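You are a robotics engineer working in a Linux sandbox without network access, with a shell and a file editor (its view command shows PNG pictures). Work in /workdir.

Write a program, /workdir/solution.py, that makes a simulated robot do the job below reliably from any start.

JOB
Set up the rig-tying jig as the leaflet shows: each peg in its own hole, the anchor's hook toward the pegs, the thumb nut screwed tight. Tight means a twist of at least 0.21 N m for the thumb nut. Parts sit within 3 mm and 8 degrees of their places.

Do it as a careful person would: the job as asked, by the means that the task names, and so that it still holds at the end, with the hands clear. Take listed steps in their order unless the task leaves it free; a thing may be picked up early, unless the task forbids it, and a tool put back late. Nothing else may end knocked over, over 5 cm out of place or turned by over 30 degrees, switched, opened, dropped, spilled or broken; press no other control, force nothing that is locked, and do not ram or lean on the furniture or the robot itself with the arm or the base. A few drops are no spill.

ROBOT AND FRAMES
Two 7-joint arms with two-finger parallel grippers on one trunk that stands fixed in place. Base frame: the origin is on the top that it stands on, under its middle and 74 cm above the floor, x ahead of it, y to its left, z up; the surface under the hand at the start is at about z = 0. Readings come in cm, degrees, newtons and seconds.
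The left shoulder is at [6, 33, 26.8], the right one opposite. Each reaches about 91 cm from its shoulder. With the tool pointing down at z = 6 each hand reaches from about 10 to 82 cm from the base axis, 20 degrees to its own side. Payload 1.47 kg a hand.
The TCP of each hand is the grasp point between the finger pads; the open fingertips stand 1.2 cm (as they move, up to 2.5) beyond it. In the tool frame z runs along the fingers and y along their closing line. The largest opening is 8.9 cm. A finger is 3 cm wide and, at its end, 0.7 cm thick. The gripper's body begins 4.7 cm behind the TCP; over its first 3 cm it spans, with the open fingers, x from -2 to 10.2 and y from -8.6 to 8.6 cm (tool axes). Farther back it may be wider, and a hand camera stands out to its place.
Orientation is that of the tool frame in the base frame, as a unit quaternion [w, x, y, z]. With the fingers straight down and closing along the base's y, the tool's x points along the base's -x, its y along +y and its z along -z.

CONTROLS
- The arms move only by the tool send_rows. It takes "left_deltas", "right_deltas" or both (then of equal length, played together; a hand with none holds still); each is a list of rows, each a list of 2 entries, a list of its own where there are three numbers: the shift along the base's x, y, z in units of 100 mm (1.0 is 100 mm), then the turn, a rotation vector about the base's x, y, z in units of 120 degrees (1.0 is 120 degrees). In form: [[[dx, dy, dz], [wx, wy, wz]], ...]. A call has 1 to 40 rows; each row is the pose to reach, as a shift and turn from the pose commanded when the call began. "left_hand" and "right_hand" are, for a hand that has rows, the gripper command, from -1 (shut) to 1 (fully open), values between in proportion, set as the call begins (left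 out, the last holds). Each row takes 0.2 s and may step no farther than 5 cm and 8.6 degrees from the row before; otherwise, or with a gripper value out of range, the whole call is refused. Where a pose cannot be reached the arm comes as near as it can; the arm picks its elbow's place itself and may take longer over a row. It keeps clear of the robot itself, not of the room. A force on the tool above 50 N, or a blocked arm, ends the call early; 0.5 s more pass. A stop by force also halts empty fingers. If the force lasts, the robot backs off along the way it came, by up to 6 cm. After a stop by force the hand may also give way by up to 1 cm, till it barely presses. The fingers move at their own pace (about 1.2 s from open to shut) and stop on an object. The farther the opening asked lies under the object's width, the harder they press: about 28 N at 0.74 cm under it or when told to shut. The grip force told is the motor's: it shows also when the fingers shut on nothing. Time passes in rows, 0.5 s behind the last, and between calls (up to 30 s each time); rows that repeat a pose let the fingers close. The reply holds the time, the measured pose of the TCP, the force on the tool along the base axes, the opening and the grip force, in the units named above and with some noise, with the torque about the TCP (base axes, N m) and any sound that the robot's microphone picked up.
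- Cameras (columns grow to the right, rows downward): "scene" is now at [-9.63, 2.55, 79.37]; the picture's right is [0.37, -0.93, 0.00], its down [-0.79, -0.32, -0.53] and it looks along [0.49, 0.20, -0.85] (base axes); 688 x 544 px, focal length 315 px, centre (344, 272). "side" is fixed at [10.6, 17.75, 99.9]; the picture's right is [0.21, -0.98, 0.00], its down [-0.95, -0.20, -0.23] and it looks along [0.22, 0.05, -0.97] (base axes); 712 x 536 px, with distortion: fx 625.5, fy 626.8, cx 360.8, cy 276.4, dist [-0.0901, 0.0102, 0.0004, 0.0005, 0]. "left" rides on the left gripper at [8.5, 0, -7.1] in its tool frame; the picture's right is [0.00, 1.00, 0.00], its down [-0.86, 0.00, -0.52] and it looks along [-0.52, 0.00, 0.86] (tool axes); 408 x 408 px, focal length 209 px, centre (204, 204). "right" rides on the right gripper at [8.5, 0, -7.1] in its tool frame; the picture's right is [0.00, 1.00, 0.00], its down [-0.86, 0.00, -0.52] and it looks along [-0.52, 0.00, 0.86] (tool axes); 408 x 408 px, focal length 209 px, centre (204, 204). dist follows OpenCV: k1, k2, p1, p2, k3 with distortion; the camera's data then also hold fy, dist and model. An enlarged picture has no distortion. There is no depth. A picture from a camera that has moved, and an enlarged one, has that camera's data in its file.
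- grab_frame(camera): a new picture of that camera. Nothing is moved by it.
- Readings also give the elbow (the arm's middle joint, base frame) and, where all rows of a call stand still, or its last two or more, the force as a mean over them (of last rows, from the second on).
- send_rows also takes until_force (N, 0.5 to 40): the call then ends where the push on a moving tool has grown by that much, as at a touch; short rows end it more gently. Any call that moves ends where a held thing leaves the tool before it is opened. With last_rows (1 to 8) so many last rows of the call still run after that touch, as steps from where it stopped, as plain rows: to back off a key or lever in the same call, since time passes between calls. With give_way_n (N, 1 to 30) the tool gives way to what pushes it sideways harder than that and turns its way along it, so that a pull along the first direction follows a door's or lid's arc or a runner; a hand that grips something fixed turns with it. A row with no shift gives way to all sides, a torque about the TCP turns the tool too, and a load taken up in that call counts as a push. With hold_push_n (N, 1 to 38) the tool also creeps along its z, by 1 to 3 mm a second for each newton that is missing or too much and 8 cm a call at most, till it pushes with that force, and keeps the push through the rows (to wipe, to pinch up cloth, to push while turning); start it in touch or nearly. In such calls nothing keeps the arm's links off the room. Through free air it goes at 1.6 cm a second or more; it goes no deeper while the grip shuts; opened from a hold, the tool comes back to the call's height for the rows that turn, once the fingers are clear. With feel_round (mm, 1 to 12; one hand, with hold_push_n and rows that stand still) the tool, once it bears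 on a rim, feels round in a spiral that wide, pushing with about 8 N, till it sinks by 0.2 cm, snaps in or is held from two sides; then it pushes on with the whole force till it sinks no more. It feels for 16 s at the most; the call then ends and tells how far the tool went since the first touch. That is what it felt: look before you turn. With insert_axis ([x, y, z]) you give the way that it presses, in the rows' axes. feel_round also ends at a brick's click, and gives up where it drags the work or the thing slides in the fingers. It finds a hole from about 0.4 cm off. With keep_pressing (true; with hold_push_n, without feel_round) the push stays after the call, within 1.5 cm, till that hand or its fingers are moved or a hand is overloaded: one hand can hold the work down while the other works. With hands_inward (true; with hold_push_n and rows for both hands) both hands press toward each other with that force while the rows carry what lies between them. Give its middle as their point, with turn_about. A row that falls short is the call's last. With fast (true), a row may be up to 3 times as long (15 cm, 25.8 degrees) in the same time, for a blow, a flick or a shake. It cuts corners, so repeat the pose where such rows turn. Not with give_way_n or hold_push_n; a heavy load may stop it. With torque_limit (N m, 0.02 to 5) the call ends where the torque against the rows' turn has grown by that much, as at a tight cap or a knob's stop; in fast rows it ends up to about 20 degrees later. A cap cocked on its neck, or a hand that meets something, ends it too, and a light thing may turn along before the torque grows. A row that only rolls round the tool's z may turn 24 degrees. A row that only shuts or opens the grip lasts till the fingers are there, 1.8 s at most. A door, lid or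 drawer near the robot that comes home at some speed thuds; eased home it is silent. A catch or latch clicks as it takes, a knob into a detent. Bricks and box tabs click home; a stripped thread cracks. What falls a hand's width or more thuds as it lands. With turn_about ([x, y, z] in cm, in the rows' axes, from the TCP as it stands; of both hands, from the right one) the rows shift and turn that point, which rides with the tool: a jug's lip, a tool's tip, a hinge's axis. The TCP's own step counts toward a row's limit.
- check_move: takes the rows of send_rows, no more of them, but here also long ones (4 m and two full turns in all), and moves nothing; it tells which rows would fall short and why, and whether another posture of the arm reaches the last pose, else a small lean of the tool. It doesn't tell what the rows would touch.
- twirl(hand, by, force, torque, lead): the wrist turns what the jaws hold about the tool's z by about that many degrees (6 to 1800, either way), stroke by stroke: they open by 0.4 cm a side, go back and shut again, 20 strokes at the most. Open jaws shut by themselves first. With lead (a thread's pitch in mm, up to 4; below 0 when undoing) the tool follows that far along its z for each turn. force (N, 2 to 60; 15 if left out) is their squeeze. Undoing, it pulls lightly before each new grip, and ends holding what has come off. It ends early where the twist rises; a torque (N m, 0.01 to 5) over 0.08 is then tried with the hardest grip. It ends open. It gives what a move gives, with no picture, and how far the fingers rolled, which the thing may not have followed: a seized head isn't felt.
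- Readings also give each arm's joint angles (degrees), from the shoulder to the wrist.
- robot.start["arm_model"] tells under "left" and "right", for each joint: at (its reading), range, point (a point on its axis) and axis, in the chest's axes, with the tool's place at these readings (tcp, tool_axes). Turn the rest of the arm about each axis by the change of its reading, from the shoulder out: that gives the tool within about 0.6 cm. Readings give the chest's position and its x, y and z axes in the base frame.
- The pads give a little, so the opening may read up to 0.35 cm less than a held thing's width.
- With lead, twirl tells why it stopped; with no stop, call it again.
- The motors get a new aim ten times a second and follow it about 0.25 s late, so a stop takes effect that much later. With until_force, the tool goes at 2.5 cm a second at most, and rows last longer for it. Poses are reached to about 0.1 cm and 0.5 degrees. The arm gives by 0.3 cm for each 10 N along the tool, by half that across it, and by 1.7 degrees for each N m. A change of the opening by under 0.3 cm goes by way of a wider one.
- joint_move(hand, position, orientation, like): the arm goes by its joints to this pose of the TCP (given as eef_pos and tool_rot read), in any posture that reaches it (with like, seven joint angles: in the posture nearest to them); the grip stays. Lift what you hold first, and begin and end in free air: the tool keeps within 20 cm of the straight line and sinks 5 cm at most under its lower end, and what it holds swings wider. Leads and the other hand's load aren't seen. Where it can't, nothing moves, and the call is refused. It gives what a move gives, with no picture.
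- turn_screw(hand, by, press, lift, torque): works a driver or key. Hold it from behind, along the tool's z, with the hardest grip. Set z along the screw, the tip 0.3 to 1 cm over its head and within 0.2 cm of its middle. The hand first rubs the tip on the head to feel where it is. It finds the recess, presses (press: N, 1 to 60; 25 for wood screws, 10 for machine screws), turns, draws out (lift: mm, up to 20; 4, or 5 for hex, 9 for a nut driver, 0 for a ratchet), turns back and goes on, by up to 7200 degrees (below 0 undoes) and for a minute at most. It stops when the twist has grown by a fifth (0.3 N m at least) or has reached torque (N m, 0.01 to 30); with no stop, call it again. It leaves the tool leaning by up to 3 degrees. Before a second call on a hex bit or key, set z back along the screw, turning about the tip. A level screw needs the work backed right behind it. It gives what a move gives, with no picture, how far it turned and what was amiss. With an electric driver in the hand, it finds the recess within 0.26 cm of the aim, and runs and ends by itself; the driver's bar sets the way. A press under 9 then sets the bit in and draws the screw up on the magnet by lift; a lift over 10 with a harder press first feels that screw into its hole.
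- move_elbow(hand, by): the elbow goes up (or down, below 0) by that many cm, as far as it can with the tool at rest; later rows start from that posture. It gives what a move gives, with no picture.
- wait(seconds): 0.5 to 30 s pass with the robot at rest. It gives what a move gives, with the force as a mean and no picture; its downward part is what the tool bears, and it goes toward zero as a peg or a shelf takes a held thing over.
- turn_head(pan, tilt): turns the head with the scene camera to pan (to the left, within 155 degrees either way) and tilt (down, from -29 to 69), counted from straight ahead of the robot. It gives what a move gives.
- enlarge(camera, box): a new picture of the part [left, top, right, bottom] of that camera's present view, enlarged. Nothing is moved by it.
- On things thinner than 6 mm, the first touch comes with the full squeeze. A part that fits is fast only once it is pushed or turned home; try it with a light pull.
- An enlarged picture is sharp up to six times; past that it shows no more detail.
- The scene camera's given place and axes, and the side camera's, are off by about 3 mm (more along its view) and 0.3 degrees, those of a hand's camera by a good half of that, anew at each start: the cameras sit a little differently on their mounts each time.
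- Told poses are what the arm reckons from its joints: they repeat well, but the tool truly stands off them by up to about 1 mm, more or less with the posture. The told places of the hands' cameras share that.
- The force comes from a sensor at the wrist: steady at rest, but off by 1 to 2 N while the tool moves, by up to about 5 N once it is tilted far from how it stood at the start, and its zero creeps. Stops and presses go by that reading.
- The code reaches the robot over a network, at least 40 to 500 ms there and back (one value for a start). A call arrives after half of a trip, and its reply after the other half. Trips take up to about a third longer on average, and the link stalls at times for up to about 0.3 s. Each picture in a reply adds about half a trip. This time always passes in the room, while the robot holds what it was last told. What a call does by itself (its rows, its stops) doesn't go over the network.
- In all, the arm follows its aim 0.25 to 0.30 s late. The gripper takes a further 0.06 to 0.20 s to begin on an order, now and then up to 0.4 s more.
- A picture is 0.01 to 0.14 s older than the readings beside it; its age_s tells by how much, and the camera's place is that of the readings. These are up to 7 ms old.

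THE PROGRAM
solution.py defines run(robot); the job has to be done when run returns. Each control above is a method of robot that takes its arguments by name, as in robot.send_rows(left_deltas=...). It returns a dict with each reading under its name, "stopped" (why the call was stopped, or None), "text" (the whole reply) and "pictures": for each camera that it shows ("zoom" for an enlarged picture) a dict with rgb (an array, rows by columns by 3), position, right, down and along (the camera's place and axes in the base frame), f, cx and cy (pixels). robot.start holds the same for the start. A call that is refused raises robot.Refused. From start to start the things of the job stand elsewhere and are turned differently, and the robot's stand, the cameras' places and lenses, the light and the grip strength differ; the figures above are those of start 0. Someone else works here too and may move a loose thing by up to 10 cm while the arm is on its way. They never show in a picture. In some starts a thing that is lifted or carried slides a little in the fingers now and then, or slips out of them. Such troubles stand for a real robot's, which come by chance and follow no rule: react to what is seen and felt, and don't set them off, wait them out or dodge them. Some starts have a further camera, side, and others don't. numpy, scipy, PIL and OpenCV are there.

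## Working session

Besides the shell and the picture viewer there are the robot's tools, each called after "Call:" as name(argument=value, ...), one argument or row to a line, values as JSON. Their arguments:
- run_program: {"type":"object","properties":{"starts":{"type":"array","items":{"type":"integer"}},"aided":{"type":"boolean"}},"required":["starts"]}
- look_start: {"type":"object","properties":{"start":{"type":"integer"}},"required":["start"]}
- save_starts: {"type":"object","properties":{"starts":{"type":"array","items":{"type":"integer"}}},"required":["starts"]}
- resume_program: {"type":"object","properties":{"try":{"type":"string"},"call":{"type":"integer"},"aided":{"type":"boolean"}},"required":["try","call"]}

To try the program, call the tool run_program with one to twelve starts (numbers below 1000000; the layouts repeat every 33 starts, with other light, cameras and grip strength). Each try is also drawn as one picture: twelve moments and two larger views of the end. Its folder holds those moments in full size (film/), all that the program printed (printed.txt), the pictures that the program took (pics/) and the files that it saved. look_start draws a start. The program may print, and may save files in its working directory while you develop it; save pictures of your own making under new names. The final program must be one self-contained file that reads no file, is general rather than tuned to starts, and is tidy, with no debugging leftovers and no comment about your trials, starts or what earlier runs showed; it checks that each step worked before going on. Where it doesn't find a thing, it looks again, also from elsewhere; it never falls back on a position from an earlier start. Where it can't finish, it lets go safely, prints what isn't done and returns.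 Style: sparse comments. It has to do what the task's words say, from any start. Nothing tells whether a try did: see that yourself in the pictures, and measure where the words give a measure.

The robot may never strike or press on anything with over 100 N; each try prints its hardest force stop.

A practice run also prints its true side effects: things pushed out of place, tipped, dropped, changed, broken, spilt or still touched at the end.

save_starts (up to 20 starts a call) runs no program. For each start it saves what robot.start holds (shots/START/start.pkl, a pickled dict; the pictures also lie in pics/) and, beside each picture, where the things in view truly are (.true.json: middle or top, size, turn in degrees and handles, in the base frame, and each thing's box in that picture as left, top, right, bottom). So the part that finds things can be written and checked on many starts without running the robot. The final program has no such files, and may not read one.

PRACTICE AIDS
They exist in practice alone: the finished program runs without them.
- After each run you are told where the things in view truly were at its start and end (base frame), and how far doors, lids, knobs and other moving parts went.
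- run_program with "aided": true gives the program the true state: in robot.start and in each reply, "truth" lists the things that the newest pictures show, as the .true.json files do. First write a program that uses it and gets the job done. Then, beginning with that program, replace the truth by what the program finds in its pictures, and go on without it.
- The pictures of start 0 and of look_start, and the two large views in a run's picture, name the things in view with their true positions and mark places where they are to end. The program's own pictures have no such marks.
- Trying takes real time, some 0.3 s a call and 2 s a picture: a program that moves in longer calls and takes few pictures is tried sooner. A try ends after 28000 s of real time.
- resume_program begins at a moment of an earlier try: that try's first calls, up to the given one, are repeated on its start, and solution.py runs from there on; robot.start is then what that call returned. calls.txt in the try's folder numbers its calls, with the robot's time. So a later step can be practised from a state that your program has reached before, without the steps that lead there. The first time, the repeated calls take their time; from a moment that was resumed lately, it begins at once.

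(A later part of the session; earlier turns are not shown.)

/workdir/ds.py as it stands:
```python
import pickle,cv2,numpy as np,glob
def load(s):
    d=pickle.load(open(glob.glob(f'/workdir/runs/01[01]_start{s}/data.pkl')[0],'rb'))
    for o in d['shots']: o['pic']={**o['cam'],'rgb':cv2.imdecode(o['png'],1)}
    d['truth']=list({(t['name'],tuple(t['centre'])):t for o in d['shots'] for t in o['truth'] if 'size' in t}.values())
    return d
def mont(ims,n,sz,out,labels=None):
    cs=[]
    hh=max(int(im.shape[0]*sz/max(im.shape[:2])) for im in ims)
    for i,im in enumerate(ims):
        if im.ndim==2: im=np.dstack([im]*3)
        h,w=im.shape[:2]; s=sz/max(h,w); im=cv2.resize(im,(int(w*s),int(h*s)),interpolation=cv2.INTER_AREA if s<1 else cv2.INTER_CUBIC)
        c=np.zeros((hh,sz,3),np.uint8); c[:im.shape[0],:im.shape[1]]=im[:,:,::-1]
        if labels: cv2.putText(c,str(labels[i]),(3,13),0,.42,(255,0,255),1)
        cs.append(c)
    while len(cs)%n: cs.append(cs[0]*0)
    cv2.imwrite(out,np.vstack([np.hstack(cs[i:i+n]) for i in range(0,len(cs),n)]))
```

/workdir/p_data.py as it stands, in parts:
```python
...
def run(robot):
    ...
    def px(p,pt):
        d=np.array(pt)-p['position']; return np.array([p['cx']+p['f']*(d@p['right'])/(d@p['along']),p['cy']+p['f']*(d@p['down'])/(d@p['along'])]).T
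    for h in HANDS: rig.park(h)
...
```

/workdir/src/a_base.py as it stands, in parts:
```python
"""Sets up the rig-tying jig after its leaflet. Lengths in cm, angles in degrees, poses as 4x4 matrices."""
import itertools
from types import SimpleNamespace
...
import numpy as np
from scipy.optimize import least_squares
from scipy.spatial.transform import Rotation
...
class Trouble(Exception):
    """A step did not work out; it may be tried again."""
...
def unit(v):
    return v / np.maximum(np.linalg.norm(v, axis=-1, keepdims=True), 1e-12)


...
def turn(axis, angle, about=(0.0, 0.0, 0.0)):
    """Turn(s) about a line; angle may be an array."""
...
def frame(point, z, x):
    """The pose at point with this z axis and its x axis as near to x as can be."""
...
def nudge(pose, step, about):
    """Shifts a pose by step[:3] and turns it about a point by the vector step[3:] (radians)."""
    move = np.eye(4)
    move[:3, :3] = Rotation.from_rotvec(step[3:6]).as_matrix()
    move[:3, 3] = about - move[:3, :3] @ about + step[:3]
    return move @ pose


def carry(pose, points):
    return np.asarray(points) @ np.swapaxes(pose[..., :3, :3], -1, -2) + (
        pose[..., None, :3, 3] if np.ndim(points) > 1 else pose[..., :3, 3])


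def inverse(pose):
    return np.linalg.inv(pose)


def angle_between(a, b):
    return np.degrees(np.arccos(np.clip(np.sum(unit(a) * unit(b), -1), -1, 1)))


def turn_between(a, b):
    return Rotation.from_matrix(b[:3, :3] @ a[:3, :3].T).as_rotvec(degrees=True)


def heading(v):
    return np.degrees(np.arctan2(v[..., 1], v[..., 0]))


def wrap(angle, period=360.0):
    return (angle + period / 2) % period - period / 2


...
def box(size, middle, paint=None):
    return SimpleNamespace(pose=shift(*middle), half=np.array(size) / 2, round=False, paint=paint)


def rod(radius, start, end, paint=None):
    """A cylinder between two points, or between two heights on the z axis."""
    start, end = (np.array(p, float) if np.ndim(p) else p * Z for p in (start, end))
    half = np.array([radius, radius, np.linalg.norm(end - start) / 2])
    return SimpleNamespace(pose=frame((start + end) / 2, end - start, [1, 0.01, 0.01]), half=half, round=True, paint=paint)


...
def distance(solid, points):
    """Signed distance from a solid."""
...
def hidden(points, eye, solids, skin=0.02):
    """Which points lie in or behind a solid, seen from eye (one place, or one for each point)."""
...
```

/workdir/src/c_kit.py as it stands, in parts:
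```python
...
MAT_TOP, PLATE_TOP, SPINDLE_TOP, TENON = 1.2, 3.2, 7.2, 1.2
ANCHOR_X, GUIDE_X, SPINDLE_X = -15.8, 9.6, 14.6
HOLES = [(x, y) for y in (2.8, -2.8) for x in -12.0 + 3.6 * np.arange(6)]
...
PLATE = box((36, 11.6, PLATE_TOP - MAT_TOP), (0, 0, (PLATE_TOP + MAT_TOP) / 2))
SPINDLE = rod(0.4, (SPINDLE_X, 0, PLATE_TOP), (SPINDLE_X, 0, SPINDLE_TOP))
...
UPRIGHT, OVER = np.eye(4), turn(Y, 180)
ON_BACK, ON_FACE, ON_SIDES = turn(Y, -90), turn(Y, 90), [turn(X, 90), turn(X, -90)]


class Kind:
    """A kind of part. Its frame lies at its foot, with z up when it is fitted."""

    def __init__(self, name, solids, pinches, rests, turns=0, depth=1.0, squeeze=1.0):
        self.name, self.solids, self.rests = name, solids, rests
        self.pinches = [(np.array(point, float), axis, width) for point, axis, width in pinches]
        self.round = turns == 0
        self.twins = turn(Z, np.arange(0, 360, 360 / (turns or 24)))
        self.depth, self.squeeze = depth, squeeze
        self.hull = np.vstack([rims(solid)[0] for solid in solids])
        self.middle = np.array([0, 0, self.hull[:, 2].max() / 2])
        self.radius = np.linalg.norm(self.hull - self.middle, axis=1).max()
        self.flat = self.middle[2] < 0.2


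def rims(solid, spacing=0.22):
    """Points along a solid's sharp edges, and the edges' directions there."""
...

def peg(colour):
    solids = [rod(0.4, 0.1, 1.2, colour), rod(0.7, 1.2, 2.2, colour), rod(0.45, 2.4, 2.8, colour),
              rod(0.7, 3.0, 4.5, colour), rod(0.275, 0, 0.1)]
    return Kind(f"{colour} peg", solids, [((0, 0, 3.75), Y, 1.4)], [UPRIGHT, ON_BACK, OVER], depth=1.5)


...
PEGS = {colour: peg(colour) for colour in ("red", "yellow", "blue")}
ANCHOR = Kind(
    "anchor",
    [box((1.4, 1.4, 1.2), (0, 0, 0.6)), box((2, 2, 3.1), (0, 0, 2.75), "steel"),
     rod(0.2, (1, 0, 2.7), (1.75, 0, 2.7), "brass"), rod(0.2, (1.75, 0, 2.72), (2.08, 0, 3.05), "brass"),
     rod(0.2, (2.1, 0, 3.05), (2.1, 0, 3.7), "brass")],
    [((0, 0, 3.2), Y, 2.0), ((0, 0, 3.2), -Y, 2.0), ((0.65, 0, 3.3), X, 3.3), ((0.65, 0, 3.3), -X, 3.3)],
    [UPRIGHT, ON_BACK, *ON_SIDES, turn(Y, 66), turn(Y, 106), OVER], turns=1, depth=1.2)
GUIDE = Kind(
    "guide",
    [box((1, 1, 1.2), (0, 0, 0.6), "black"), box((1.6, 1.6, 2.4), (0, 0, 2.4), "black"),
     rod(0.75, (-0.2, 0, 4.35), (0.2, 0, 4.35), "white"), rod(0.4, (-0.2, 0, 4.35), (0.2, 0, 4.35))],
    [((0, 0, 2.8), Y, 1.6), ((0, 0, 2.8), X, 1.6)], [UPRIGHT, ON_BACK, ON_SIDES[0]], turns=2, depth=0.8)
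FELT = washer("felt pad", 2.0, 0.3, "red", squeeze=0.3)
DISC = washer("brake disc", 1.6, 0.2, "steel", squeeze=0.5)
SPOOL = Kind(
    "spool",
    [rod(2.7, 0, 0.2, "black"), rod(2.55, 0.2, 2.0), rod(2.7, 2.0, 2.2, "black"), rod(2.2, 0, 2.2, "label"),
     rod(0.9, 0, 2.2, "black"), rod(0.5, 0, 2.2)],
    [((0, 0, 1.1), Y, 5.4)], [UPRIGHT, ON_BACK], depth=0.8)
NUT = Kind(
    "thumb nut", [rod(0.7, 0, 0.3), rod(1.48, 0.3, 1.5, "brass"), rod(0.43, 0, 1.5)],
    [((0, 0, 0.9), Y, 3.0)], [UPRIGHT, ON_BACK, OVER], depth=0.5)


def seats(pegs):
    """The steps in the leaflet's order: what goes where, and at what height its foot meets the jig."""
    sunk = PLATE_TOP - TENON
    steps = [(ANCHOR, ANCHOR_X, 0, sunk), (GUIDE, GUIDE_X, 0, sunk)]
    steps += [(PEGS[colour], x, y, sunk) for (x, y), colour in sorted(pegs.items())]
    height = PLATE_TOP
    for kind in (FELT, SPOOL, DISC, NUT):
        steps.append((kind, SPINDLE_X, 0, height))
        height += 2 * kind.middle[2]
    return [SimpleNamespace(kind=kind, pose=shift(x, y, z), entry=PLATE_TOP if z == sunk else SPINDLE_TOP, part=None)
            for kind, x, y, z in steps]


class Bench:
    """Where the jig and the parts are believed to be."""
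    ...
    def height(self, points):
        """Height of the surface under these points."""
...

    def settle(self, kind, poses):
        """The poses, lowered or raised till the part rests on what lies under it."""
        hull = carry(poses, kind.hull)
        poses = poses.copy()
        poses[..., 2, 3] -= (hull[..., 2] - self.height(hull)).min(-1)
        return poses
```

View /workdir/v/a.png

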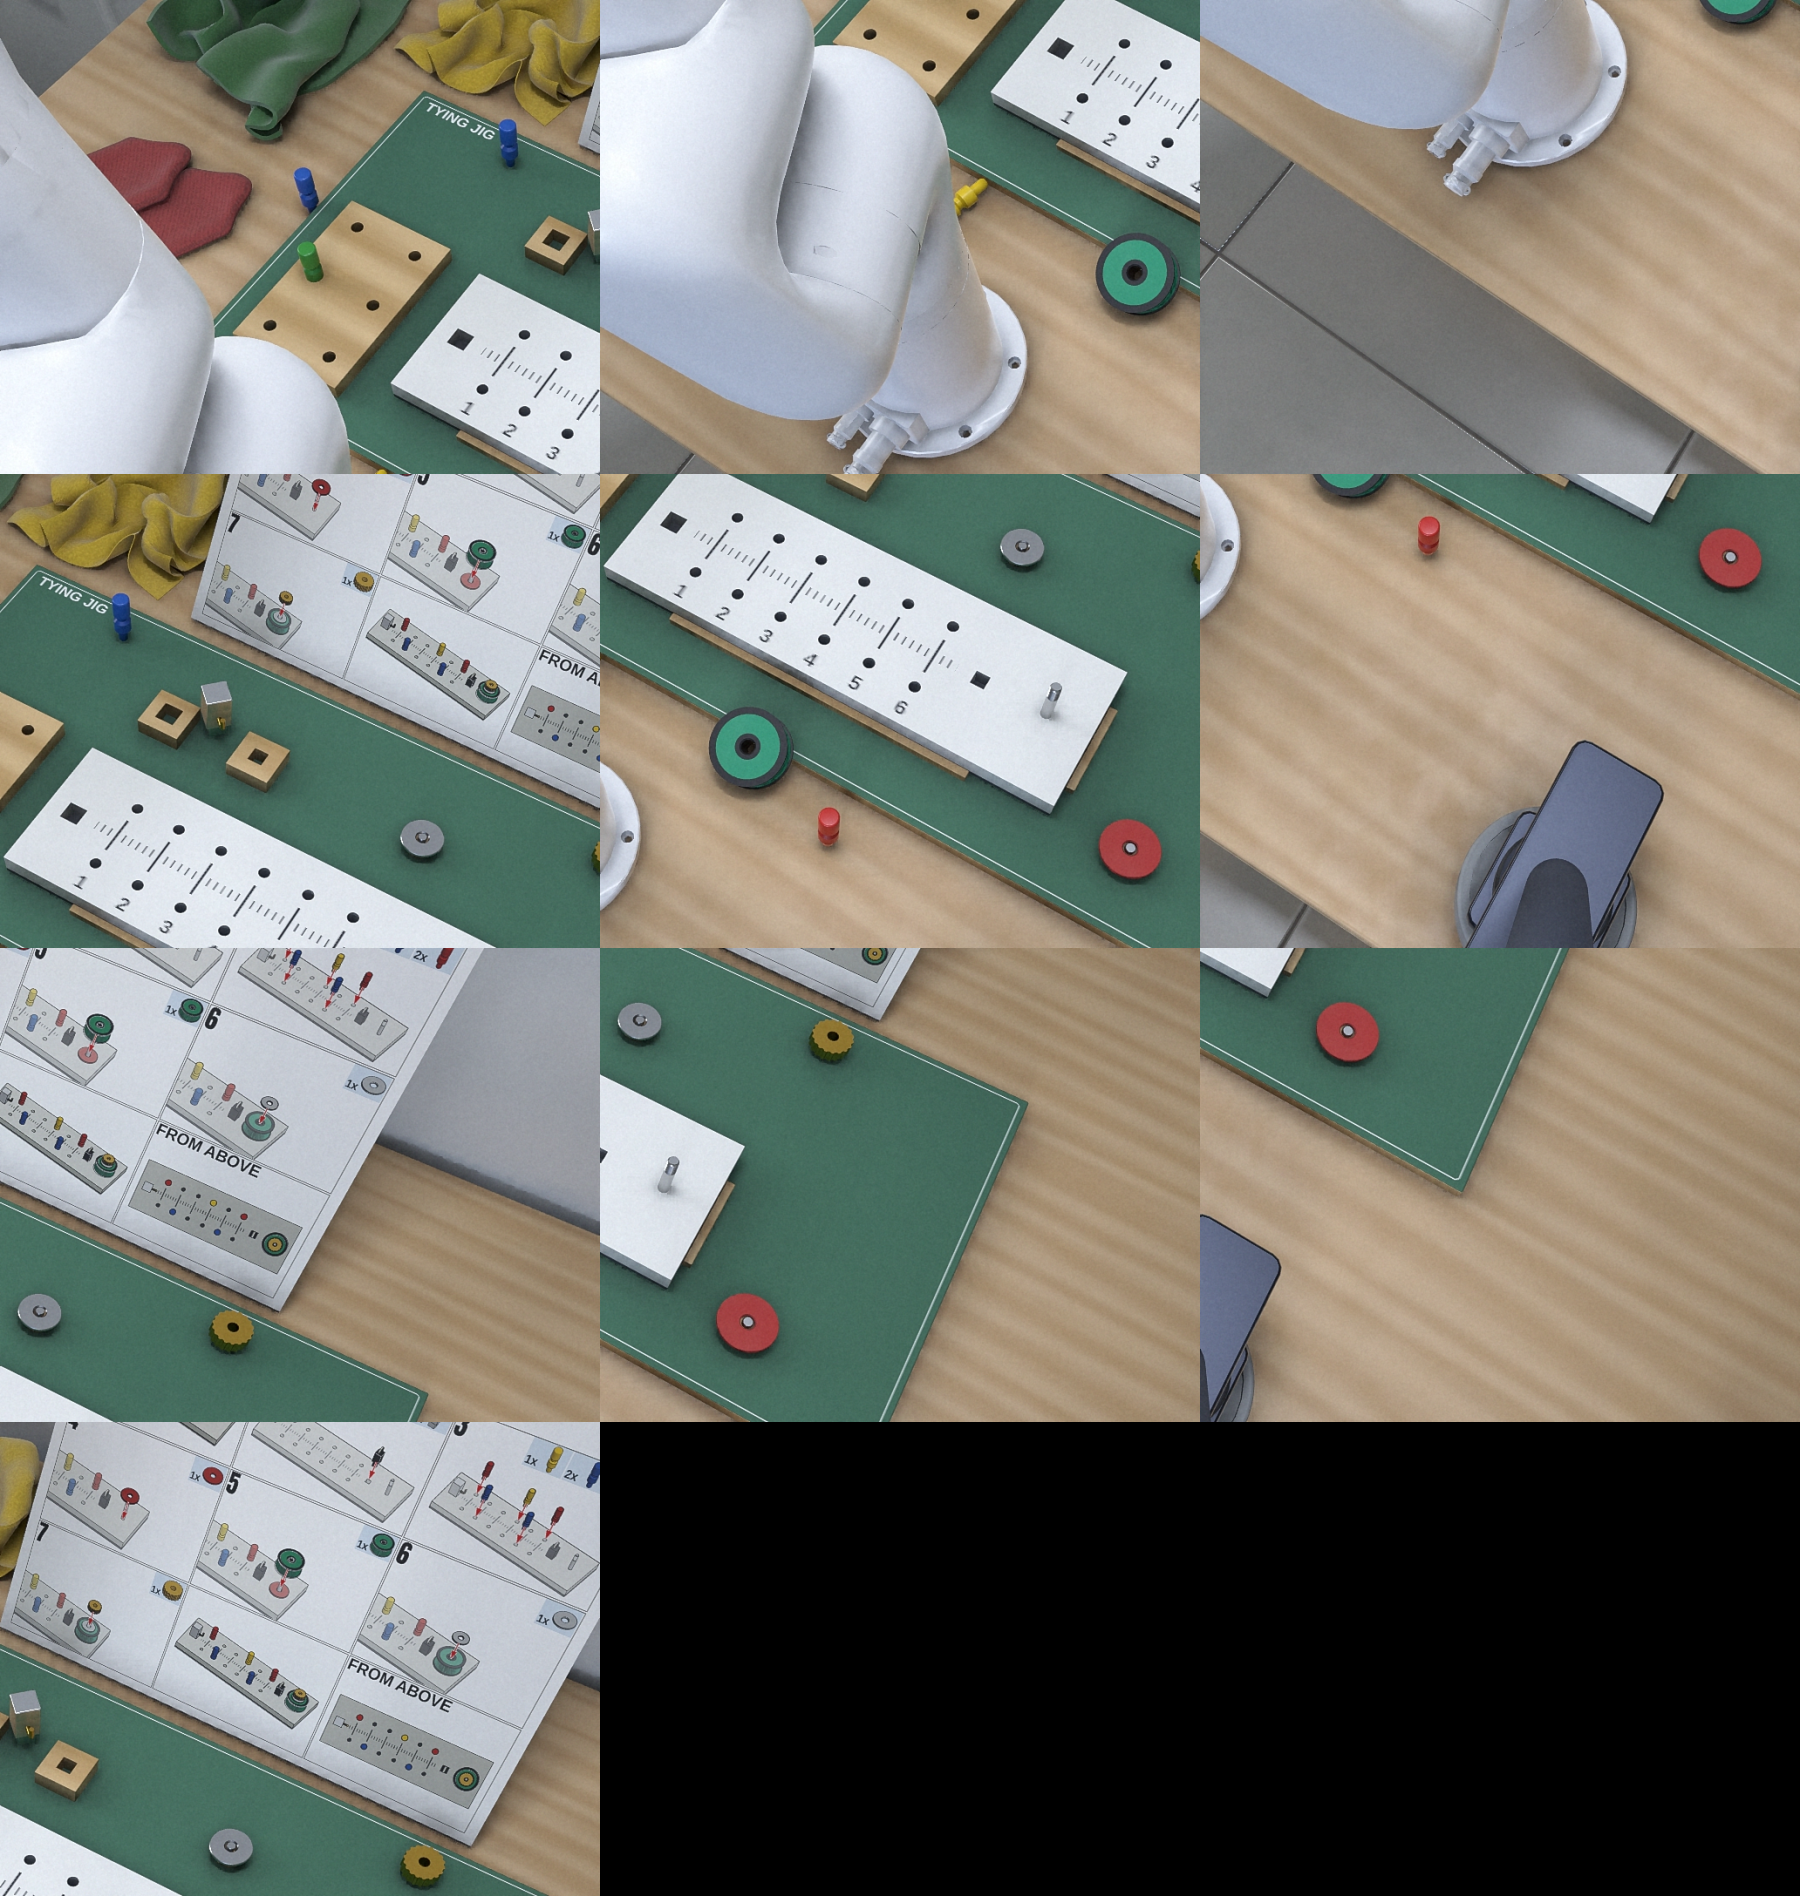

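View /workdir/v/b.png

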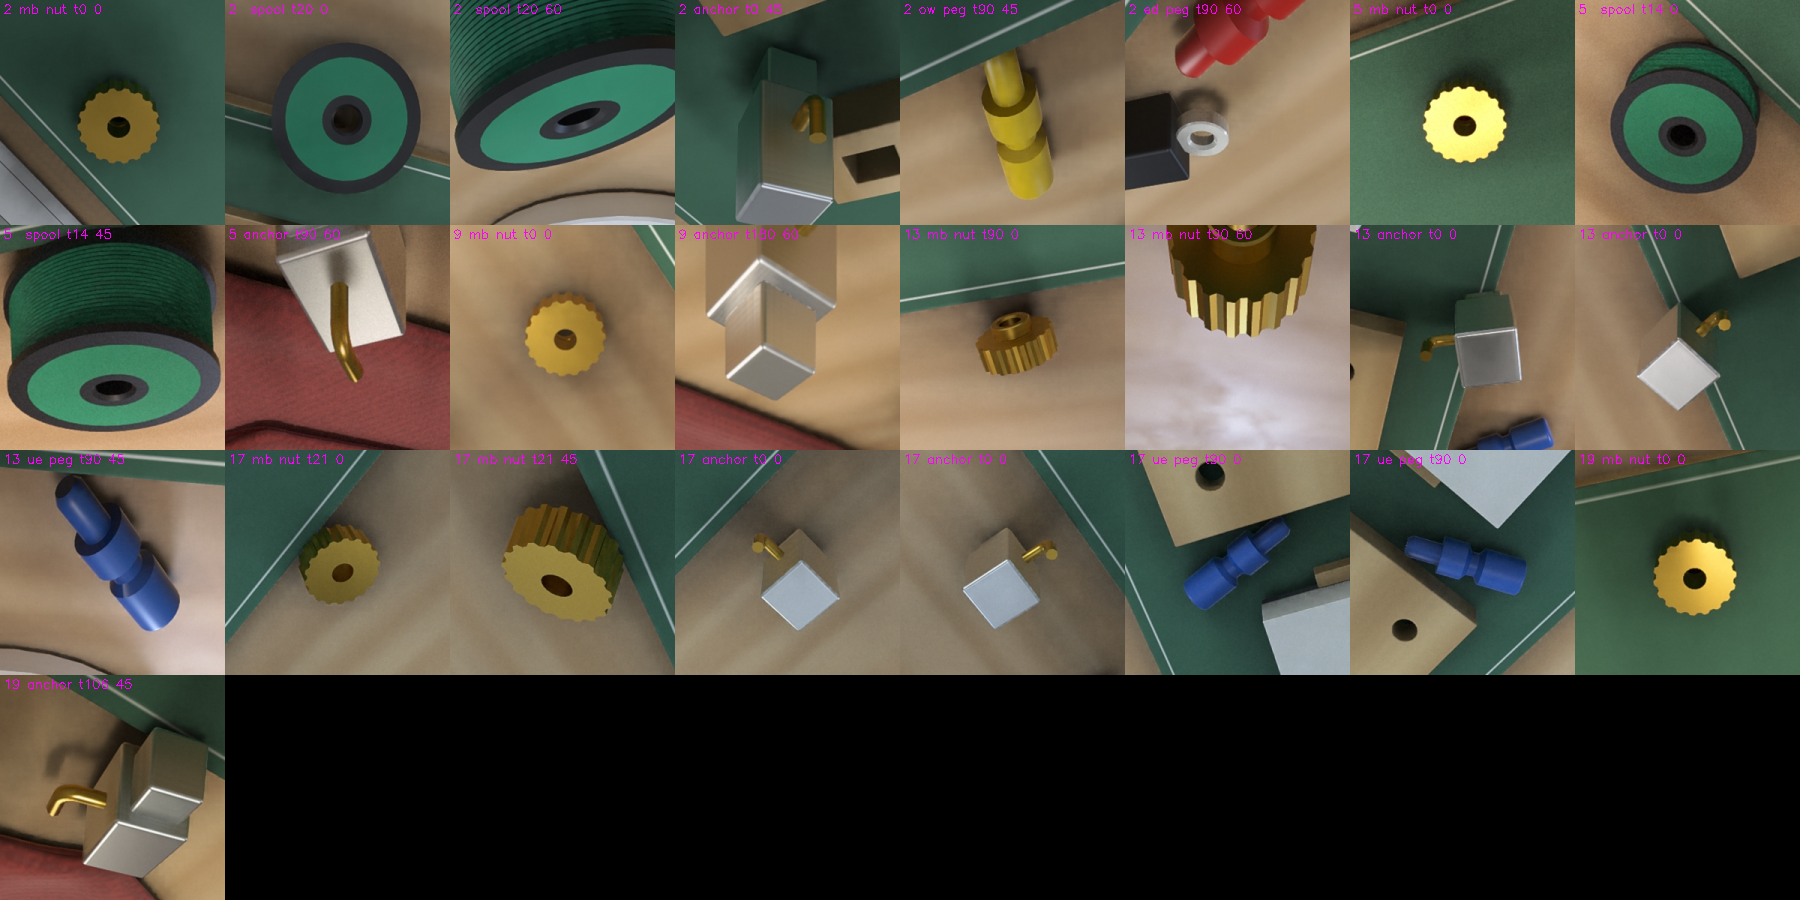

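```bash
cd /workdir; python - <<'EOF'
s=open('src/c_kit.py').read()
a=s.index('class Kind:'); b=s.index('def peg(colour)')
new='''def rims(solid, spacing):
    """Points along a solid's sharp edges, each with its piece of edge as a vector."""
    if solid.round:
        count = int(np.clip(2 * np.pi * solid.half[0] / spacing, 12, 48)) // 4 * 4
        ring = turn(Z, np.arange(count) * 360 / count)[:, :3]
        points = np.vstack([(ring[..., 0] + end * Z) * solid.half for end in (-1, 1)])
        pieces = np.vstack([ring[..., 1]] * 2) * 2 * np.pi * solid.half[0] / count
    else:
        points, pieces = [], []
        for axis, a, b in itertools.product(range(3), (-1, 1), (-1, 1)):
            count = int(np.clip(2 * solid.half[axis] / spacing, 2, 60))
            points += [np.roll([t, a, b], axis) * solid.half for t in (np.arange(count) + 0.5) * 2 / count - 1]
            pieces += [np.eye(3)[axis] * 2 * solid.half[axis] / count] * count
    return carry(solid.pose, points), np.array(pieces) @ solid.pose[:3, :3].T


def skin(solid, spacing=0.35):
    """Points spread over a solid's surface, each with its piece of surface as a normal vector."""
    counts = np.ceil(2 * solid.half / spacing).astype(int)
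    cell = 2 * solid.half / counts
    lines = [(np.arange(count) + 0.5) * step - half for count, step, half in zip(counts, cell, solid.half)]
    points, normals = [], []
    for axis, side in itertools.product([2] if solid.round else range(3), (-1, 1)):
        face = np.array(list(itertools.product(*[[side * solid.half[i]] if i == axis else lines[i] for i in range(3)])))
        face = face[np.hypot(face[:, 0], face[:, 1]) < (solid.half[0] - 0.04 if solid.round else np.inf)]
        points.append(face)
        normals.append(np.tile(side * np.eye(3)[axis] * cell.prod() / cell[axis], (len(face), 1)))
    if solid.round:
        ring = turn(Z, np.linspace(0, 360, 3 * counts[0], endpoint=False))[:, :3, 0]
        points += [ring * solid.half + z * Z for z in lines[2]]
        normals += [ring * 2 * np.pi * solid.half[0] / len(ring) * cell[2]] * counts[2]
    return carry(solid.pose, np.vstack(points)), np.vstack(normals) @ solid.pose[:3, :3].T


class Shape:
    """The edges and painted faces of a set of solids; a later solid paints over an earlier one."""

    def __init__(self, solids, spacing=0.25):
        self.solids = solids
        self.edge, pieces = map(np.vstack, zip(*[rims(solid, spacing) for solid in solids]))
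        cores = []
        for solid in solids:
            count = int(np.round(2 * solid.half[2] / spacing)) * solid.round
            for share, side in itertools.product((np.arange(count) + 0.5) * 2 / max(count, 1) - 1, (-1, 1)):
                way = solid.pose[:3, 2] * solid.half[2]
                cores.append([*(solid.pose[:3, 3] + share * way), *(2 * way / count), side * solid.half[0]])
        self.cores = np.array(cores).reshape(-1, 7)
        self.pieces = np.vstack([pieces, self.cores[:, 3:6]])
        self.faces = {}
        for i, solid in enumerate(solids):
            if solid.paint:
                face = np.hstack(skin(solid))
                for later in solids[i + 1:]:
                    face = face[distance(later, face[:, :3]) > 0.01]
                self.faces[solid.paint] = np.vstack([self.faces.get(solid.paint, face[:0]), face])

    def outline(self, poses, view, cover=()):
        """Edge points in the shape's frame, their pixels, the edges' normals there and their visible lengths."""
        eye = carry(inverse(poses), view.eye)[..., None, :]
        core, along, radius = self.cores[:, :3], unit(self.cores[:, 3:6]), self.cores[:, 6:]
        across = np.cross(along, eye - core)
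        lean = np.clip(radius / np.maximum(np.linalg.norm(across, axis=-1, keepdims=True), 1e-6), -1, 1)
        flank = core + radius * (unit(across) * np.sqrt(1 - lean ** 2) + np.cross(unit(across), along) * lean)
        points = np.concatenate([np.broadcast_to(self.edge, flank.shape[:-2] + self.edge.shape), flank], -2)
        placed = carry(poses, points)
        pixels = view.pixels(placed)
        way = view.pixels(carry(poses, points + self.pieces)) - pixels
        shown = view.shows(pixels) & ~hidden(points, eye, self.solids) & ~hidden(placed, view.eye, cover)
        length = np.linalg.norm(way, axis=-1) / view.scale(placed) * shown
        return points, pixels, unit(way[..., ::-1] * [1, -1]), length

    def patches(self, paint, poses, view, cover=()):
        """Pixels of the faces with this paint, and their visible areas; metal shows its colour only from above."""
        spots, normals = self.faces[paint][:, :3], self.faces[paint][:, 3:]
        eye = carry(inverse(poses), view.eye)[..., None, :]
        placed = carry(poses, spots)
        pixels = view.pixels(placed)
        area = np.maximum(np.sum(normals * unit(eye - spots), -1), 0) * view.shows(pixels)
        area *= ~hidden(np.broadcast_to(spots, placed.shape), eye, self.solids) & ~hidden(placed, view.eye, cover)
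        if paint in ("steel", "brass"):
            area *= np.where(poses[..., 2, :3] @ unit(normals).T > 0.5, 1, 0.3 * (paint == "brass"))
        return pixels, area


class Kind(Shape):
    """A kind of part. Its frame lies at its foot, with z up when it is fitted."""

    def __init__(self, name, solids, pinches, rests, turns=0, depth=1.0, squeeze=1.0):
        super().__init__(solids)
        self.name, self.rests, self.depth, self.squeeze = name, rests, depth, squeeze
        self.pinches = [(np.array(point, float), axis, width) for point, axis, width in pinches]
        self.round = turns == 0
        self.twins = turn(Z, np.arange(0, 360, 360 / (turns or 24)))
        self.height = self.edge[:, 2].max()
        self.middle = Z * self.height / 2
        self.radius = np.linalg.norm(self.edge - self.middle, axis=1).max()
        self.flat = self.height < 0.4

    def lowest(self, poses):
        return (poses[..., 2, :3] @ self.edge.T).min(-1) + poses[..., 2, 3]


'''
s=s[:a]+new+s[b:]
s=s.replace("[UPRIGHT, ON_BACK, *ON_SIDES, turn(Y, 66), turn(Y, 106), OVER]","[UPRIGHT, ON_BACK, *ON_SIDES, OVER]")
s=s.replace("ON_BACK, ON_FACE, ON_SIDES = turn(Y, -90), turn(Y, 90), [turn(X, 90), turn(X, -90)]","ON_BACK, ON_SIDES = turn(Y, -90), [turn(X, 90), turn(X, -90)]")
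s=s.replace("height += 2 * kind.middle[2]","height += kind.height")
s=s.replace('rod(2.2, 0, 2.2, "label")','rod(2.2, 0, 2.2, "green")')
s=s.replace('''

def seats(pegs):''','''
JIG = Shape([PLATE, SPINDLE, box((1.47, 1.47, 0.2), (ANCHOR_X, 0, PLATE_TOP - 0.1)),
             box((1.07, 1.07, 0.2), (GUIDE_X, 0, PLATE_TOP - 0.1)),
             *[rod(0.43, (x, y, PLATE_TOP - 0.1), (x, y, PLATE_TOP)) for x, y in HOLES]])


def seats(pegs):''').replace("depth=0.5)\n\nJIG","depth=0.5)\nJIG")
s=s[:s.index("    def settle(self")].rstrip()+"\n"
open('src/c_kit.py','w').write(s)
EOF
cat > src/e_see.py <<'EOF'


# ---------------------------------------------------------------- pictures

FAINT = 0.025


def ramp(values, low, high):
    return np.clip((values - low) / (high - low), 0, 1)


def blur(image, sigma):
    return cv2.GaussianBlur(image, (0, 0), sigma)


def sample(image, pixels):
    pixels = pixels.astype(np.float32)
    return cv2.remap(image, pixels[..., 0], pixels[..., 1], cv2.INTER_LINEAR, borderMode=cv2.BORDER_REPLICATE)


def paint_map(rgb, paint):
    """How much each pixel looks like this paint, from 0 to 1."""
    hue, rich, bright = cv2.split(cv2.cvtColor(rgb.astype(np.float32) / 255, cv2.COLOR_RGB2HSV))
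    if paint == "black":
        return ramp(bright, 0.42, 0.3) * ramp(rich * bright, 0.1, 0.06)
    if paint in ("steel", "white"):
        return ramp(bright, 0.22, 0.32) * ramp(rich, 0.26, 0.17)
    middle, spread, least = {"red": (0, 14, 0.45), "yellow": (51, 11, 0.55), "blue": (222, 22, 0.4),
                             "brass": (47, 16, 0.56), "green": (152, 25, 0.35)}[paint]
    return ramp(np.abs(wrap(hue - middle)), spread + 6, spread - 2) * ramp(rich, least - 0.05, least + 0.08) * ramp(bright, 0.08, 0.16)


class View:
    """A picture with its camera's pose (x to the right, y down, z ahead)."""

    def __init__(self, rgb, pose, focal, centre, valid=None):
        self.rgb, self.pose, self.focal, self.centre = rgb, pose, focal, np.array(centre, float)
        self.valid = np.ones(rgb.shape[:2], np.uint8) if valid is None else valid
        self.size = np.array(rgb.shape[1::-1])

    @classmethod
    def of(cls, picture, mount=np.eye(4)):
        pose = frame(picture["position"], picture["along"], picture["right"]) @ mount
        return cls(picture["rgb"], pose, picture["f"], (picture["cx"] - 0.5, picture["cy"] - 0.5))

    @property
    def eye(self):
        return self.pose[:3, 3]

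    @property
    def lens(self):
        return np.array([[self.focal, 0, self.centre[0]], [0, self.focal, self.centre[1]], [0, 0, 1]])

    @cached_property
    def slopes(self):
        """The colours' slopes along the rows and the columns, as shares of the brightness around."""
        image = blur(self.rgb.astype(np.float32), 0.7)
        light = blur(image.max(-1), 5)[..., None] + 25
        return [cv2.Sobel(image, -1, *order) / (8 * light) for order in ((1, 0), (0, 1))]

    def pixels(self, points):
        local = (points - self.eye) @ self.pose[:3, :3]
        return self.centre + self.focal * local[..., :2] / np.maximum(local[..., 2:], 0.01)

    def scale(self, points):
        """Pixels to a cm at these points."""
        return self.focal / np.maximum((points - self.eye) @ self.pose[:3, 2], 0.01)

    def shows(self, pixels):
        at = np.clip(np.round(pixels), 0, self.size - 1).astype(int)
        return (np.abs(at - pixels) < 1).all(-1) & (self.valid[at[..., 1], at[..., 0]] > 0)

    def rays(self, pixels):
        flat = (pixels - self.centre) / self.focal
        return flat @ self.pose[:3, :2].T + self.pose[:3, 2]

    def on_level(self, pixels, z):
        rays = self.rays(pixels)
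        return self.eye + rays * ((z - self.eye[2]) / np.minimum(rays[..., 2], -1e-3))[..., None]

    def around(self, point, reach, scale):
        """The view straight at a point, at so many pixels to a cm."""
        half = int(reach * scale)
        pose = frame(self.eye, point - self.eye, self.pose[:3, 0])
        near = View(np.zeros((2 * half + 1,) * 2), pose, scale * np.linalg.norm(point - self.eye), (half, half))
        warp = near.lens @ pose[:3, :3].T @ self.pose[:3, :3] @ inverse(self.lens)
        shrink = self.scale(point) / scale
        low, high = (np.clip(self.pixels(point) + side * (2 * half * shrink + 9), 0, self.size).astype(int) for side in (-1, 1))
        if (high - low).min() < 2:
            raise Trouble("that place is out of the picture")
        part = np.s_[low[1]:high[1], low[0]:high[0]]
        warp = warp @ [[1, 0, low[0]], [0, 1, low[1]], [0, 0, 1]]
        rgb = blur(self.rgb[part], 0.4 * shrink) if shrink > 1.3 else self.rgb[part]
        near.rgb = cv2.warpPerspective(rgb, warp, tuple(near.size), borderMode=cv2.BORDER_REPLICATE)
        near.valid = cv2.warpPerspective(self.valid[part], warp, tuple(near.size), flags=cv2.INTER_NEAREST)
        return near

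    def standing_out(self, paint, scale):
        """Where a paint shows more than it does in the surroundings."""
        shown = paint_map(self.rgb, paint) * self.valid
        small = cv2.resize(shown, None, fx=2 / scale, fy=2 / scale, interpolation=cv2.INTER_AREA)
        return shown - cv2.resize(blur(small, 6), tuple(self.size)) * (paint != "green")

    def edges_near(self, pixels, normals, reach):
        """For each pixel, how far along its normal the likeliest edge lies, and how clear that is."""
        steps = np.arange(-np.ceil(reach) - 0.5, np.ceil(reach) + 1, 0.5)
        along_x, along_y = (sample(slope, pixels[:, None] + steps[:, None] * normals[:, None]) for slope in self.slopes)
        nx, ny = normals.T[..., None, None]
        across = np.linalg.norm(along_x * nx + along_y * ny, axis=-1)
        strength = np.maximum(across - np.linalg.norm(along_x * ny - along_y * nx, axis=-1), 0)[:, 1:-1]
        before, at, after = across[:, :-2], across[:, 1:-1], across[:, 2:]
        clear = (at >= before) * (at > after) * strength ** 2 / (strength ** 2 + FAINT ** 2 / 3)
        offsets = steps[1:-1] + 0.25 * np.clip((after - before) / np.maximum(2 * at - before - after, 1e-9), -1, 1)
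        best = np.arange(len(pixels)), (clear * (1 + np.minimum(3 * strength, 0.6)) * np.exp(-(offsets / reach) ** 2)).argmax(1)
        return offsets[best], clear[best]


# ---------------------------------------------------------------- fitting shapes to pictures

def solve(residuals, size):
    """One Gauss-Newton step."""
    now = residuals(np.zeros(size))
    slopes = np.column_stack([(residuals(1e-5 * step) - now) / 1e-5 for step in np.eye(size)])
    return -np.linalg.lstsq(slopes, now, rcond=None)[0]


def match(view, shape, pose, reach, cover=()):
    """Pairs a shape's visible edge points with the picture's edges within reach (cm)."""
    points, pixels, normals, length = shape.outline(pose, view, cover)
    shown = length > 0.02
    if shown.sum() < 8:
        raise Trouble("too little is in view")
    points, pixels, normals, length = points[shown], pixels[shown], normals[shown], length[shown]
    scale = view.scale(carry(pose, points))
    reach = max(reach * np.median(scale), 1.2)
    offsets, clear = view.edges_near(pixels, normals, reach)
    trust = clear / (1 + (2 * offsets / reach) ** 2) ** 2
    weight = np.sqrt(trust * length / max(length.sum() / 14, 1)) / (0.025 * scale + 0.3)
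    on_edge = clear * np.exp(-(offsets / (0.05 * scale + 0.6)) ** 2)
    return SimpleNamespace(points=points, normals=normals, found=pixels + offsets[:, None] * normals, weight=weight,
                           share=on_edge @ length / length.sum(), length=length.sum())


def misses(view, pose, pairs):
    return np.sum((view.pixels(carry(pose, pairs.points)) - pairs.found) * pairs.normals, -1) * pairs.weight


def fit(view, shape, pose, belief, cover=(), reaches=(0.3, 0.22, 0.15, 0.1, 0.08)):
    """Draws a shape onto the picture's edges; belief(pose) gives further residuals."""
    for reach in reaches:
        pairs, about = match(view, shape, pose, reach, cover), pose[:3, 3]

        def residuals(step):
            trial = nudge(pose, step, about)
            return np.append(misses(view, trial, pairs), belief(trial))

        pose = nudge(pose, solve(residuals, 6), about)
    return pose


def staying(pose, point, axes, spread):
    """The belief that a pose is near this one: spread holds cm along the axes, then degrees about them."""
    def belief(trial):
        return np.append((carry(trial, point) - carry(pose, point)) @ axes, turn_between(pose, trial) @ axes) / spread
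    return belief


def slide_over(view, kind, poses, point, reach, cover=()):
    """Slides the part, in each of the poses, over the picture; gives the best score and the pixel of its middle for each."""
    scale = 8
    slack = int(reach * scale)
    spread = np.linalg.norm(np.cross(carry(poses, kind.middle) - point, unit(point - view.eye)), axis=-1).max()
    near = view.around(point, kind.radius * 1.15 + spread + reach + 0.3, scale)
    gx, gy = near.slopes
    power = np.sum(gx * gx + gy * gy, -1) + FAINT ** 2
    maps = [np.sum(gx * gx - gy * gy, -1) / power * near.valid, np.sum(2 * gx * gy, -1) / power * near.valid]
    _, pixels, normals, length = kind.outline(poses, near, cover)
    terms = [(pixels, length * (normals[..., 0] ** 2 - normals[..., 1] ** 2)), (pixels, length * 2 * normals.prod(-1))]
    for paint in kind.faces:
        maps.append(near.standing_out(paint, scale) - 0.3)
        terms.append(kind.patches(paint, poses, near, cover))
    side, inner = 2 * slack + 1, near.size[0] - 2 * slack
    scores = -0.3 * length.sum(-1, keepdims=True)
    for image, (pixels, weights) in zip(maps, terms):
        which, spot = np.nonzero(weights)
        at = np.clip(np.round(pixels[which, spot]).astype(int) - slack, 0, inner - 1)
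        stencils = csr_matrix((weights[which, spot].astype(np.float32), (which, at @ [1, inner])), (len(poses), inner ** 2))
        scores = scores + stencils @ sliding_window_view(image.astype(np.float32), (side, side)).reshape(-1, side ** 2)
    steps = np.column_stack(np.divmod(scores.argmax(1), side)[::-1]) - slack
    return scores.max(1), view.pixels(near.eye + near.rays(near.pixels(carry(poses, kind.middle)) + steps))


def judge(near, kind, pose, cover=()):
    """How well a part in this pose explains the picture: a score, and the shares of its edges and paint that show."""
    pairs = match(near, kind, pose, 0.1, cover)
    scale = near.scale(carry(pose, kind.middle))
    shown = total = 0.0
    for paint in kind.faces:
        pixels, area = kind.patches(paint, pose, near, cover)
        shown, total = shown + sample(near.standing_out(paint, scale), pixels[None])[0] @ area, total + area.sum()
    return SimpleNamespace(pose=pose, score=(pairs.share - 0.3) * pairs.length + shown - 0.3 * total,
                           edges=pairs.share, paint=shown / max(total, 0.1))


def close_up(view, kind, point):
    return view.around(point, kind.radius + 2.5, min(view.scale(point), 30))


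def likeness(kind, a, b):
    """The angle between poses, leaving out the turns that the part doesn't show."""
    if kind.round:
        angle = angle_between(a[..., :3, 2], b[:3, 2])
        return angle if any(rest is OVER for rest in kind.rests) else np.minimum(angle, 180 - angle)
    traces = [np.sum(a[..., :3, :3] * (b @ twin)[:3, :3], (-1, -2)) for twin in kind.twins]
    return np.degrees(np.arccos(np.clip((np.max(traces, 0) - 1) / 2, -1, 1)))


def best_few(kind, poses, scores, count, apart):
    chosen, scores = [], scores.copy()
    while len(chosen) < count and scores.max() > -np.inf:
        chosen.append(scores.argmax())
        scores[likeness(kind, poses, poses[chosen[-1]]) < apart] = -np.inf
    return chosen


def rested(view, kind, turns, pixels, level):
    """The part in these attitudes, lying on a level with its middle seen at these pixels."""
    poses = turns.copy()
    poses[:, :3, 3] = -poses[:, :3, :3] @ kind.middle
    poses[:, :3, 3] += view.on_level(pixels, level - kind.lowest(poses))
    return poses


def identify(view, bench, kind, pixel, reach=1.5, cover=()):
    """The likeliest way for a part of this kind to lie near a pixel."""
    ground = view.on_level(pixel, kind.height / 2 + bench.height(view.on_level(pixel, 2.0)))
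    ring = ground + np.vstack([turn(Z, np.arange(0, 360, 30))[:, :3, 0] * r for r in (0, 1.5, kind.radius + 0.7)])
    levels = np.unique(bench.height(ring))
    yaws = turn(Z, np.arange(0, 360, 10))
    turns = np.vstack([yaws[:1 if kind.round and abs(rest[2, 2]) > 0.9 else None] @ rest for rest in kind.rests])
    level = bench.height(ground)
    scores, pixels = slide_over(view, kind, rested(view, kind, turns, pixel, level), ground, reach, cover)
    few = best_few(kind, turns, scores, 4, 25)
    trials = [(turns[i], pixels[i], z, 1.0) for i in few for z in levels]
    leans = np.array([turn(axis, angle) for axis in yaws[::3, :3, 0] for angle in (12, 25)])
    leaning = np.vstack([leans @ turns[i] for i in few[:3]])
    poses = rested(view, kind, leaning, np.repeat(pixels[few[:3]], len(leans), 0), levels[0])
    scores, pixels = slide_over(view, kind, poses, carry(poses[0], kind.middle), 0.6, cover)
    trials += [(leaning[i], pixels[i], z, 8.0) for i in best_few(kind, leaning, scores, 2, 25) for z in levels[:2]]
    near, supports, found = close_up(view, kind, carry(poses[0], kind.middle)), bench.supports(), []
    for attitude, pixel, level, freedom in trials:
        pose = rested(view, kind, attitude[None], pixel, level)[0]
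        if bench.height(carry(pose, kind.middle)) > level + 0.1 and freedom == 1:
            continue
        still = staying(pose, kind.middle, np.eye(3), [2, 2, 9, freedom, freedom, 30])
        try:
            pose = fit(near, kind, pose, lambda trial: np.append(still(trial), (kind.lowest(trial) - level) / 0.03), cover)
            found.append(judge(near, kind, pose, cover))
        except Trouble:
            continue
        rim, middle = carry(pose, kind.edge), carry(pose, kind.middle)
        buried = -min(distance(solid, rim).min() for solid in supports)
        afloat = level - bench.height(middle + np.vstack([np.eye(3), -np.eye(3)]) * 0.25).max()
        doubt = max(buried - 0.2, 0) + (afloat > 0.1) * 0.3 + (freedom > 1) * (0.06 if len(levels) > 1 else 0.15)
        found[-1].score -= doubt * abs(found[-1].score)
    if not found:
        raise Trouble("too little is in view")
    return max(found, key=lambda sighting: sighting.score)
EOF
sed -i 's/^import itertools$/import itertools\nfrom functools import cached_property/; s/^from scipy.optimize import least_squares/from numpy.lib.stride_tricks import sliding_window_view\nfrom scipy.sparse import csr_matrix/' src/a_base.py
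cat > vt.py <<'EOF'
import os; os.environ['OPENBLAS_NUM_THREADS']='1'
import time,glob
exec(''.join(open(f).read() for f in sorted(glob.glob('/workdir/src/*.py'))))
import ds
np.set_printoptions(precision=2,suppress=True,linewidth=170)
NAMES={'hook anchor':ANCHOR,'line guide':GUIDE,'felt pad':FELT,'brake disc':DISC,'leader spool':SPOOL,'thumb nut':NUT,'red peg':PEGS['red'],'blue peg':PEGS['blue'],'yellow peg':PEGS['yellow']}
def centre(kind,pose): return carry(pose,kind.middle+[0.65*(kind is ANCHOR),0,0])
def draw(view,shape,pose,cover=(),point=None,reach=None,px=240):
    if reach is None: reach=shape.radius+.8; point=carry(pose,shape.middle)
    v=view.around(point,reach,px/2/reach); im=(255*(v.rgb/255.)**.75).astype('u1')
    _,p,n,l=shape.outline(pose,v,cover)
    for q in p[l>0.02]: cv2.circle(im,(int(q[0]*8),int(q[1]*8)),5,(0,255,255),-1,cv2.LINE_AA,3)
    return im
EOF
cat > t_near.py <<'EOF'
from vt import *
import sys
ims=[];L=[]
for s in map(int,sys.argv[2:]):
    d=ds.load(s); bench=Bench(); bench.jig=d['jig']
    for o in d['shots']:
        if o['tag']!='near': continue
        t=[t for t in d['truth'] if t['centre']==o['centre']][0]; k=NAMES[t['name']]; v=View.of(o['pic'])
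        t0=time.time(); r=identify(v,bench,k,v.pixels(np.array(t['centre'])+[.4,-.3,0])); dt=time.time()-t0
        e=centre(k,r.pose)-t['centre']; tilt=angle_between(r.pose[:3,2],Z); ey=wrap(heading(r.pose[:3,0])-t['yaw'],360/len(k.twins)) if not k.round else 0
        bad=np.abs(e).max()>.45 or abs(tilt-t['tilt'])>4 or (abs(ey)>3 and t['tilt']<3) or r.edges<.6
        if bad or sys.argv[1]=='all' or sys.argv[1] in t['name']:
            print(s,t['name'],e,'tilt %.0f/%d yaw %.1f score %.1f edges %.2f paint %.2f %.1fs'%(tilt,t['tilt'],ey,r.score,r.edges,r.paint,dt),'BAD'*int(bad))
            ims.append(draw(v,k,r.pose)); L.append(f"{s} {r.edges:.2f} {r.paint:.2f}")
ds.mont(ims,7,240,'v/a.png',L)
EOF
python t_near.py all 13 17
```

```text
13 leader spool [-0.03 -0.15  0.02] tilt 0/0 yaw 0.0 score 52.0 edges 0.92 paint 0.88 0.4s 
13 felt pad [ 0.01 -0.16 -0.05] tilt 0/0 yaw 0.0 score 18.0 edges 0.89 paint 0.81 0.1s 
13 thumb nut [ 0.06 -0.13  0.08] tilt 90/90 yaw 0.0 score 6.5 edges 0.54 paint 0.86 0.2s BAD
13 thumb nut [ 0.14 -0.06  0.08] tilt 90/90 yaw 0.0 score 6.3 edges 0.62 paint 0.48 0.2s 
13 brake disc [-0.03  0.07 -0.  ] tilt 0/0 yaw 0.0 score 14.5 edges 0.91 paint 0.86 0.1s 
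13 line guide [ 0.04  0.05 -0.05] tilt 1/0 yaw 0.3 score 11.9 edges 0.83 paint 0.67 0.2s 
13 red peg [-0.45  0.01 -0.05] tilt 0/0 yaw 0.0 score 5.5 edges 0.59 paint 0.74 0.1s BAD
13 yellow peg [ 0.11 -0.07 -0.05] tilt 1/0 yaw 0.0 score 8.7 edges 0.77 paint 0.90 0.1s 
13 hook anchor [-0.1  -0.23 -0.05] tilt 0/0 yaw -2.0 score 10.5 edges 0.70 paint 0.87 0.4s 
13 hook anchor [-0.3  -0.97 -0.05] tilt 0/0 yaw -92.5 score 7.6 edges 0.55 paint 0.83 0.4s BAD
13 blue peg [-0.05 -0.19 -0.05] tilt 1/0 yaw 0.0 score 9.4 edges 0.81 paint 0.91 0.1s 
13 blue peg [ 0.41 -0.05  0.15] tilt 94/90 yaw 0.0 score 9.9 edges 0.70 paint 0.68 0.2s BAD
17 leader spool [ 0.03 -0.17  0.  ] tilt 0/0 yaw 0.0 score 51.2 edges 0.90 paint 0.91 0.4s 
17 felt pad [-0.04 -0.15 -0.05] tilt 0/0 yaw 0.0 score 17.3 edges 0.86 paint 0.81 0.1s 
17 thumb nut [ 0.06 -0.19 -0.05] tilt 21/21 yaw 0.0 score 7.7 edges 0.69 paint 0.64 0.2s 
17 thumb nut [ 0.07 -0.07 -0.03] tilt 22/21 yaw 0.0 score 6.2 edges 0.71 paint 0.41 0.2s 
17 brake disc [-0.   -0.15 -0.  ] tilt 0/0 yaw 0.0 score 14.1 edges 0.90 paint 0.86 0.1s 
17 blue peg [ 0.02 -0.16 -0.05] tilt 1/0 yaw 0.0 score 8.3 edges 0.78 paint 0.77 0.2s 
17 yellow peg [ 0.1  -0.05 -0.05] tilt 1/0 yaw 0.0 score 10.3 edges 0.87 paint 0.89 0.2s 
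17 hook anchor [ 0.1  -0.16 -0.05] tilt 0/0 yaw 0.7 score 7.5 edges 0.56 paint 0.75 0.4s BAD
17 hook anchor [ 0.09 -0.05 -0.05] tilt 1/0 yaw 1.8 score 10.5 edges 0.69 paint 0.76 0.4s 
17 blue peg [0.09 0.06 0.15] tilt 94/90 yaw 0.0 score 8.9 edges 0.61 paint 0.87 0.3s BAD
17 blue peg [ 0.1  -0.15  0.12] tilt 93/90 yaw 0.0 score 9.7 edges 0.64 paint 0.89 0.3s 
17 line guide [-0.   -0.07 -0.05] tilt 0/0 yaw 2.5 score 12.0 edges 0.75 paint 0.89 0.2s 
```

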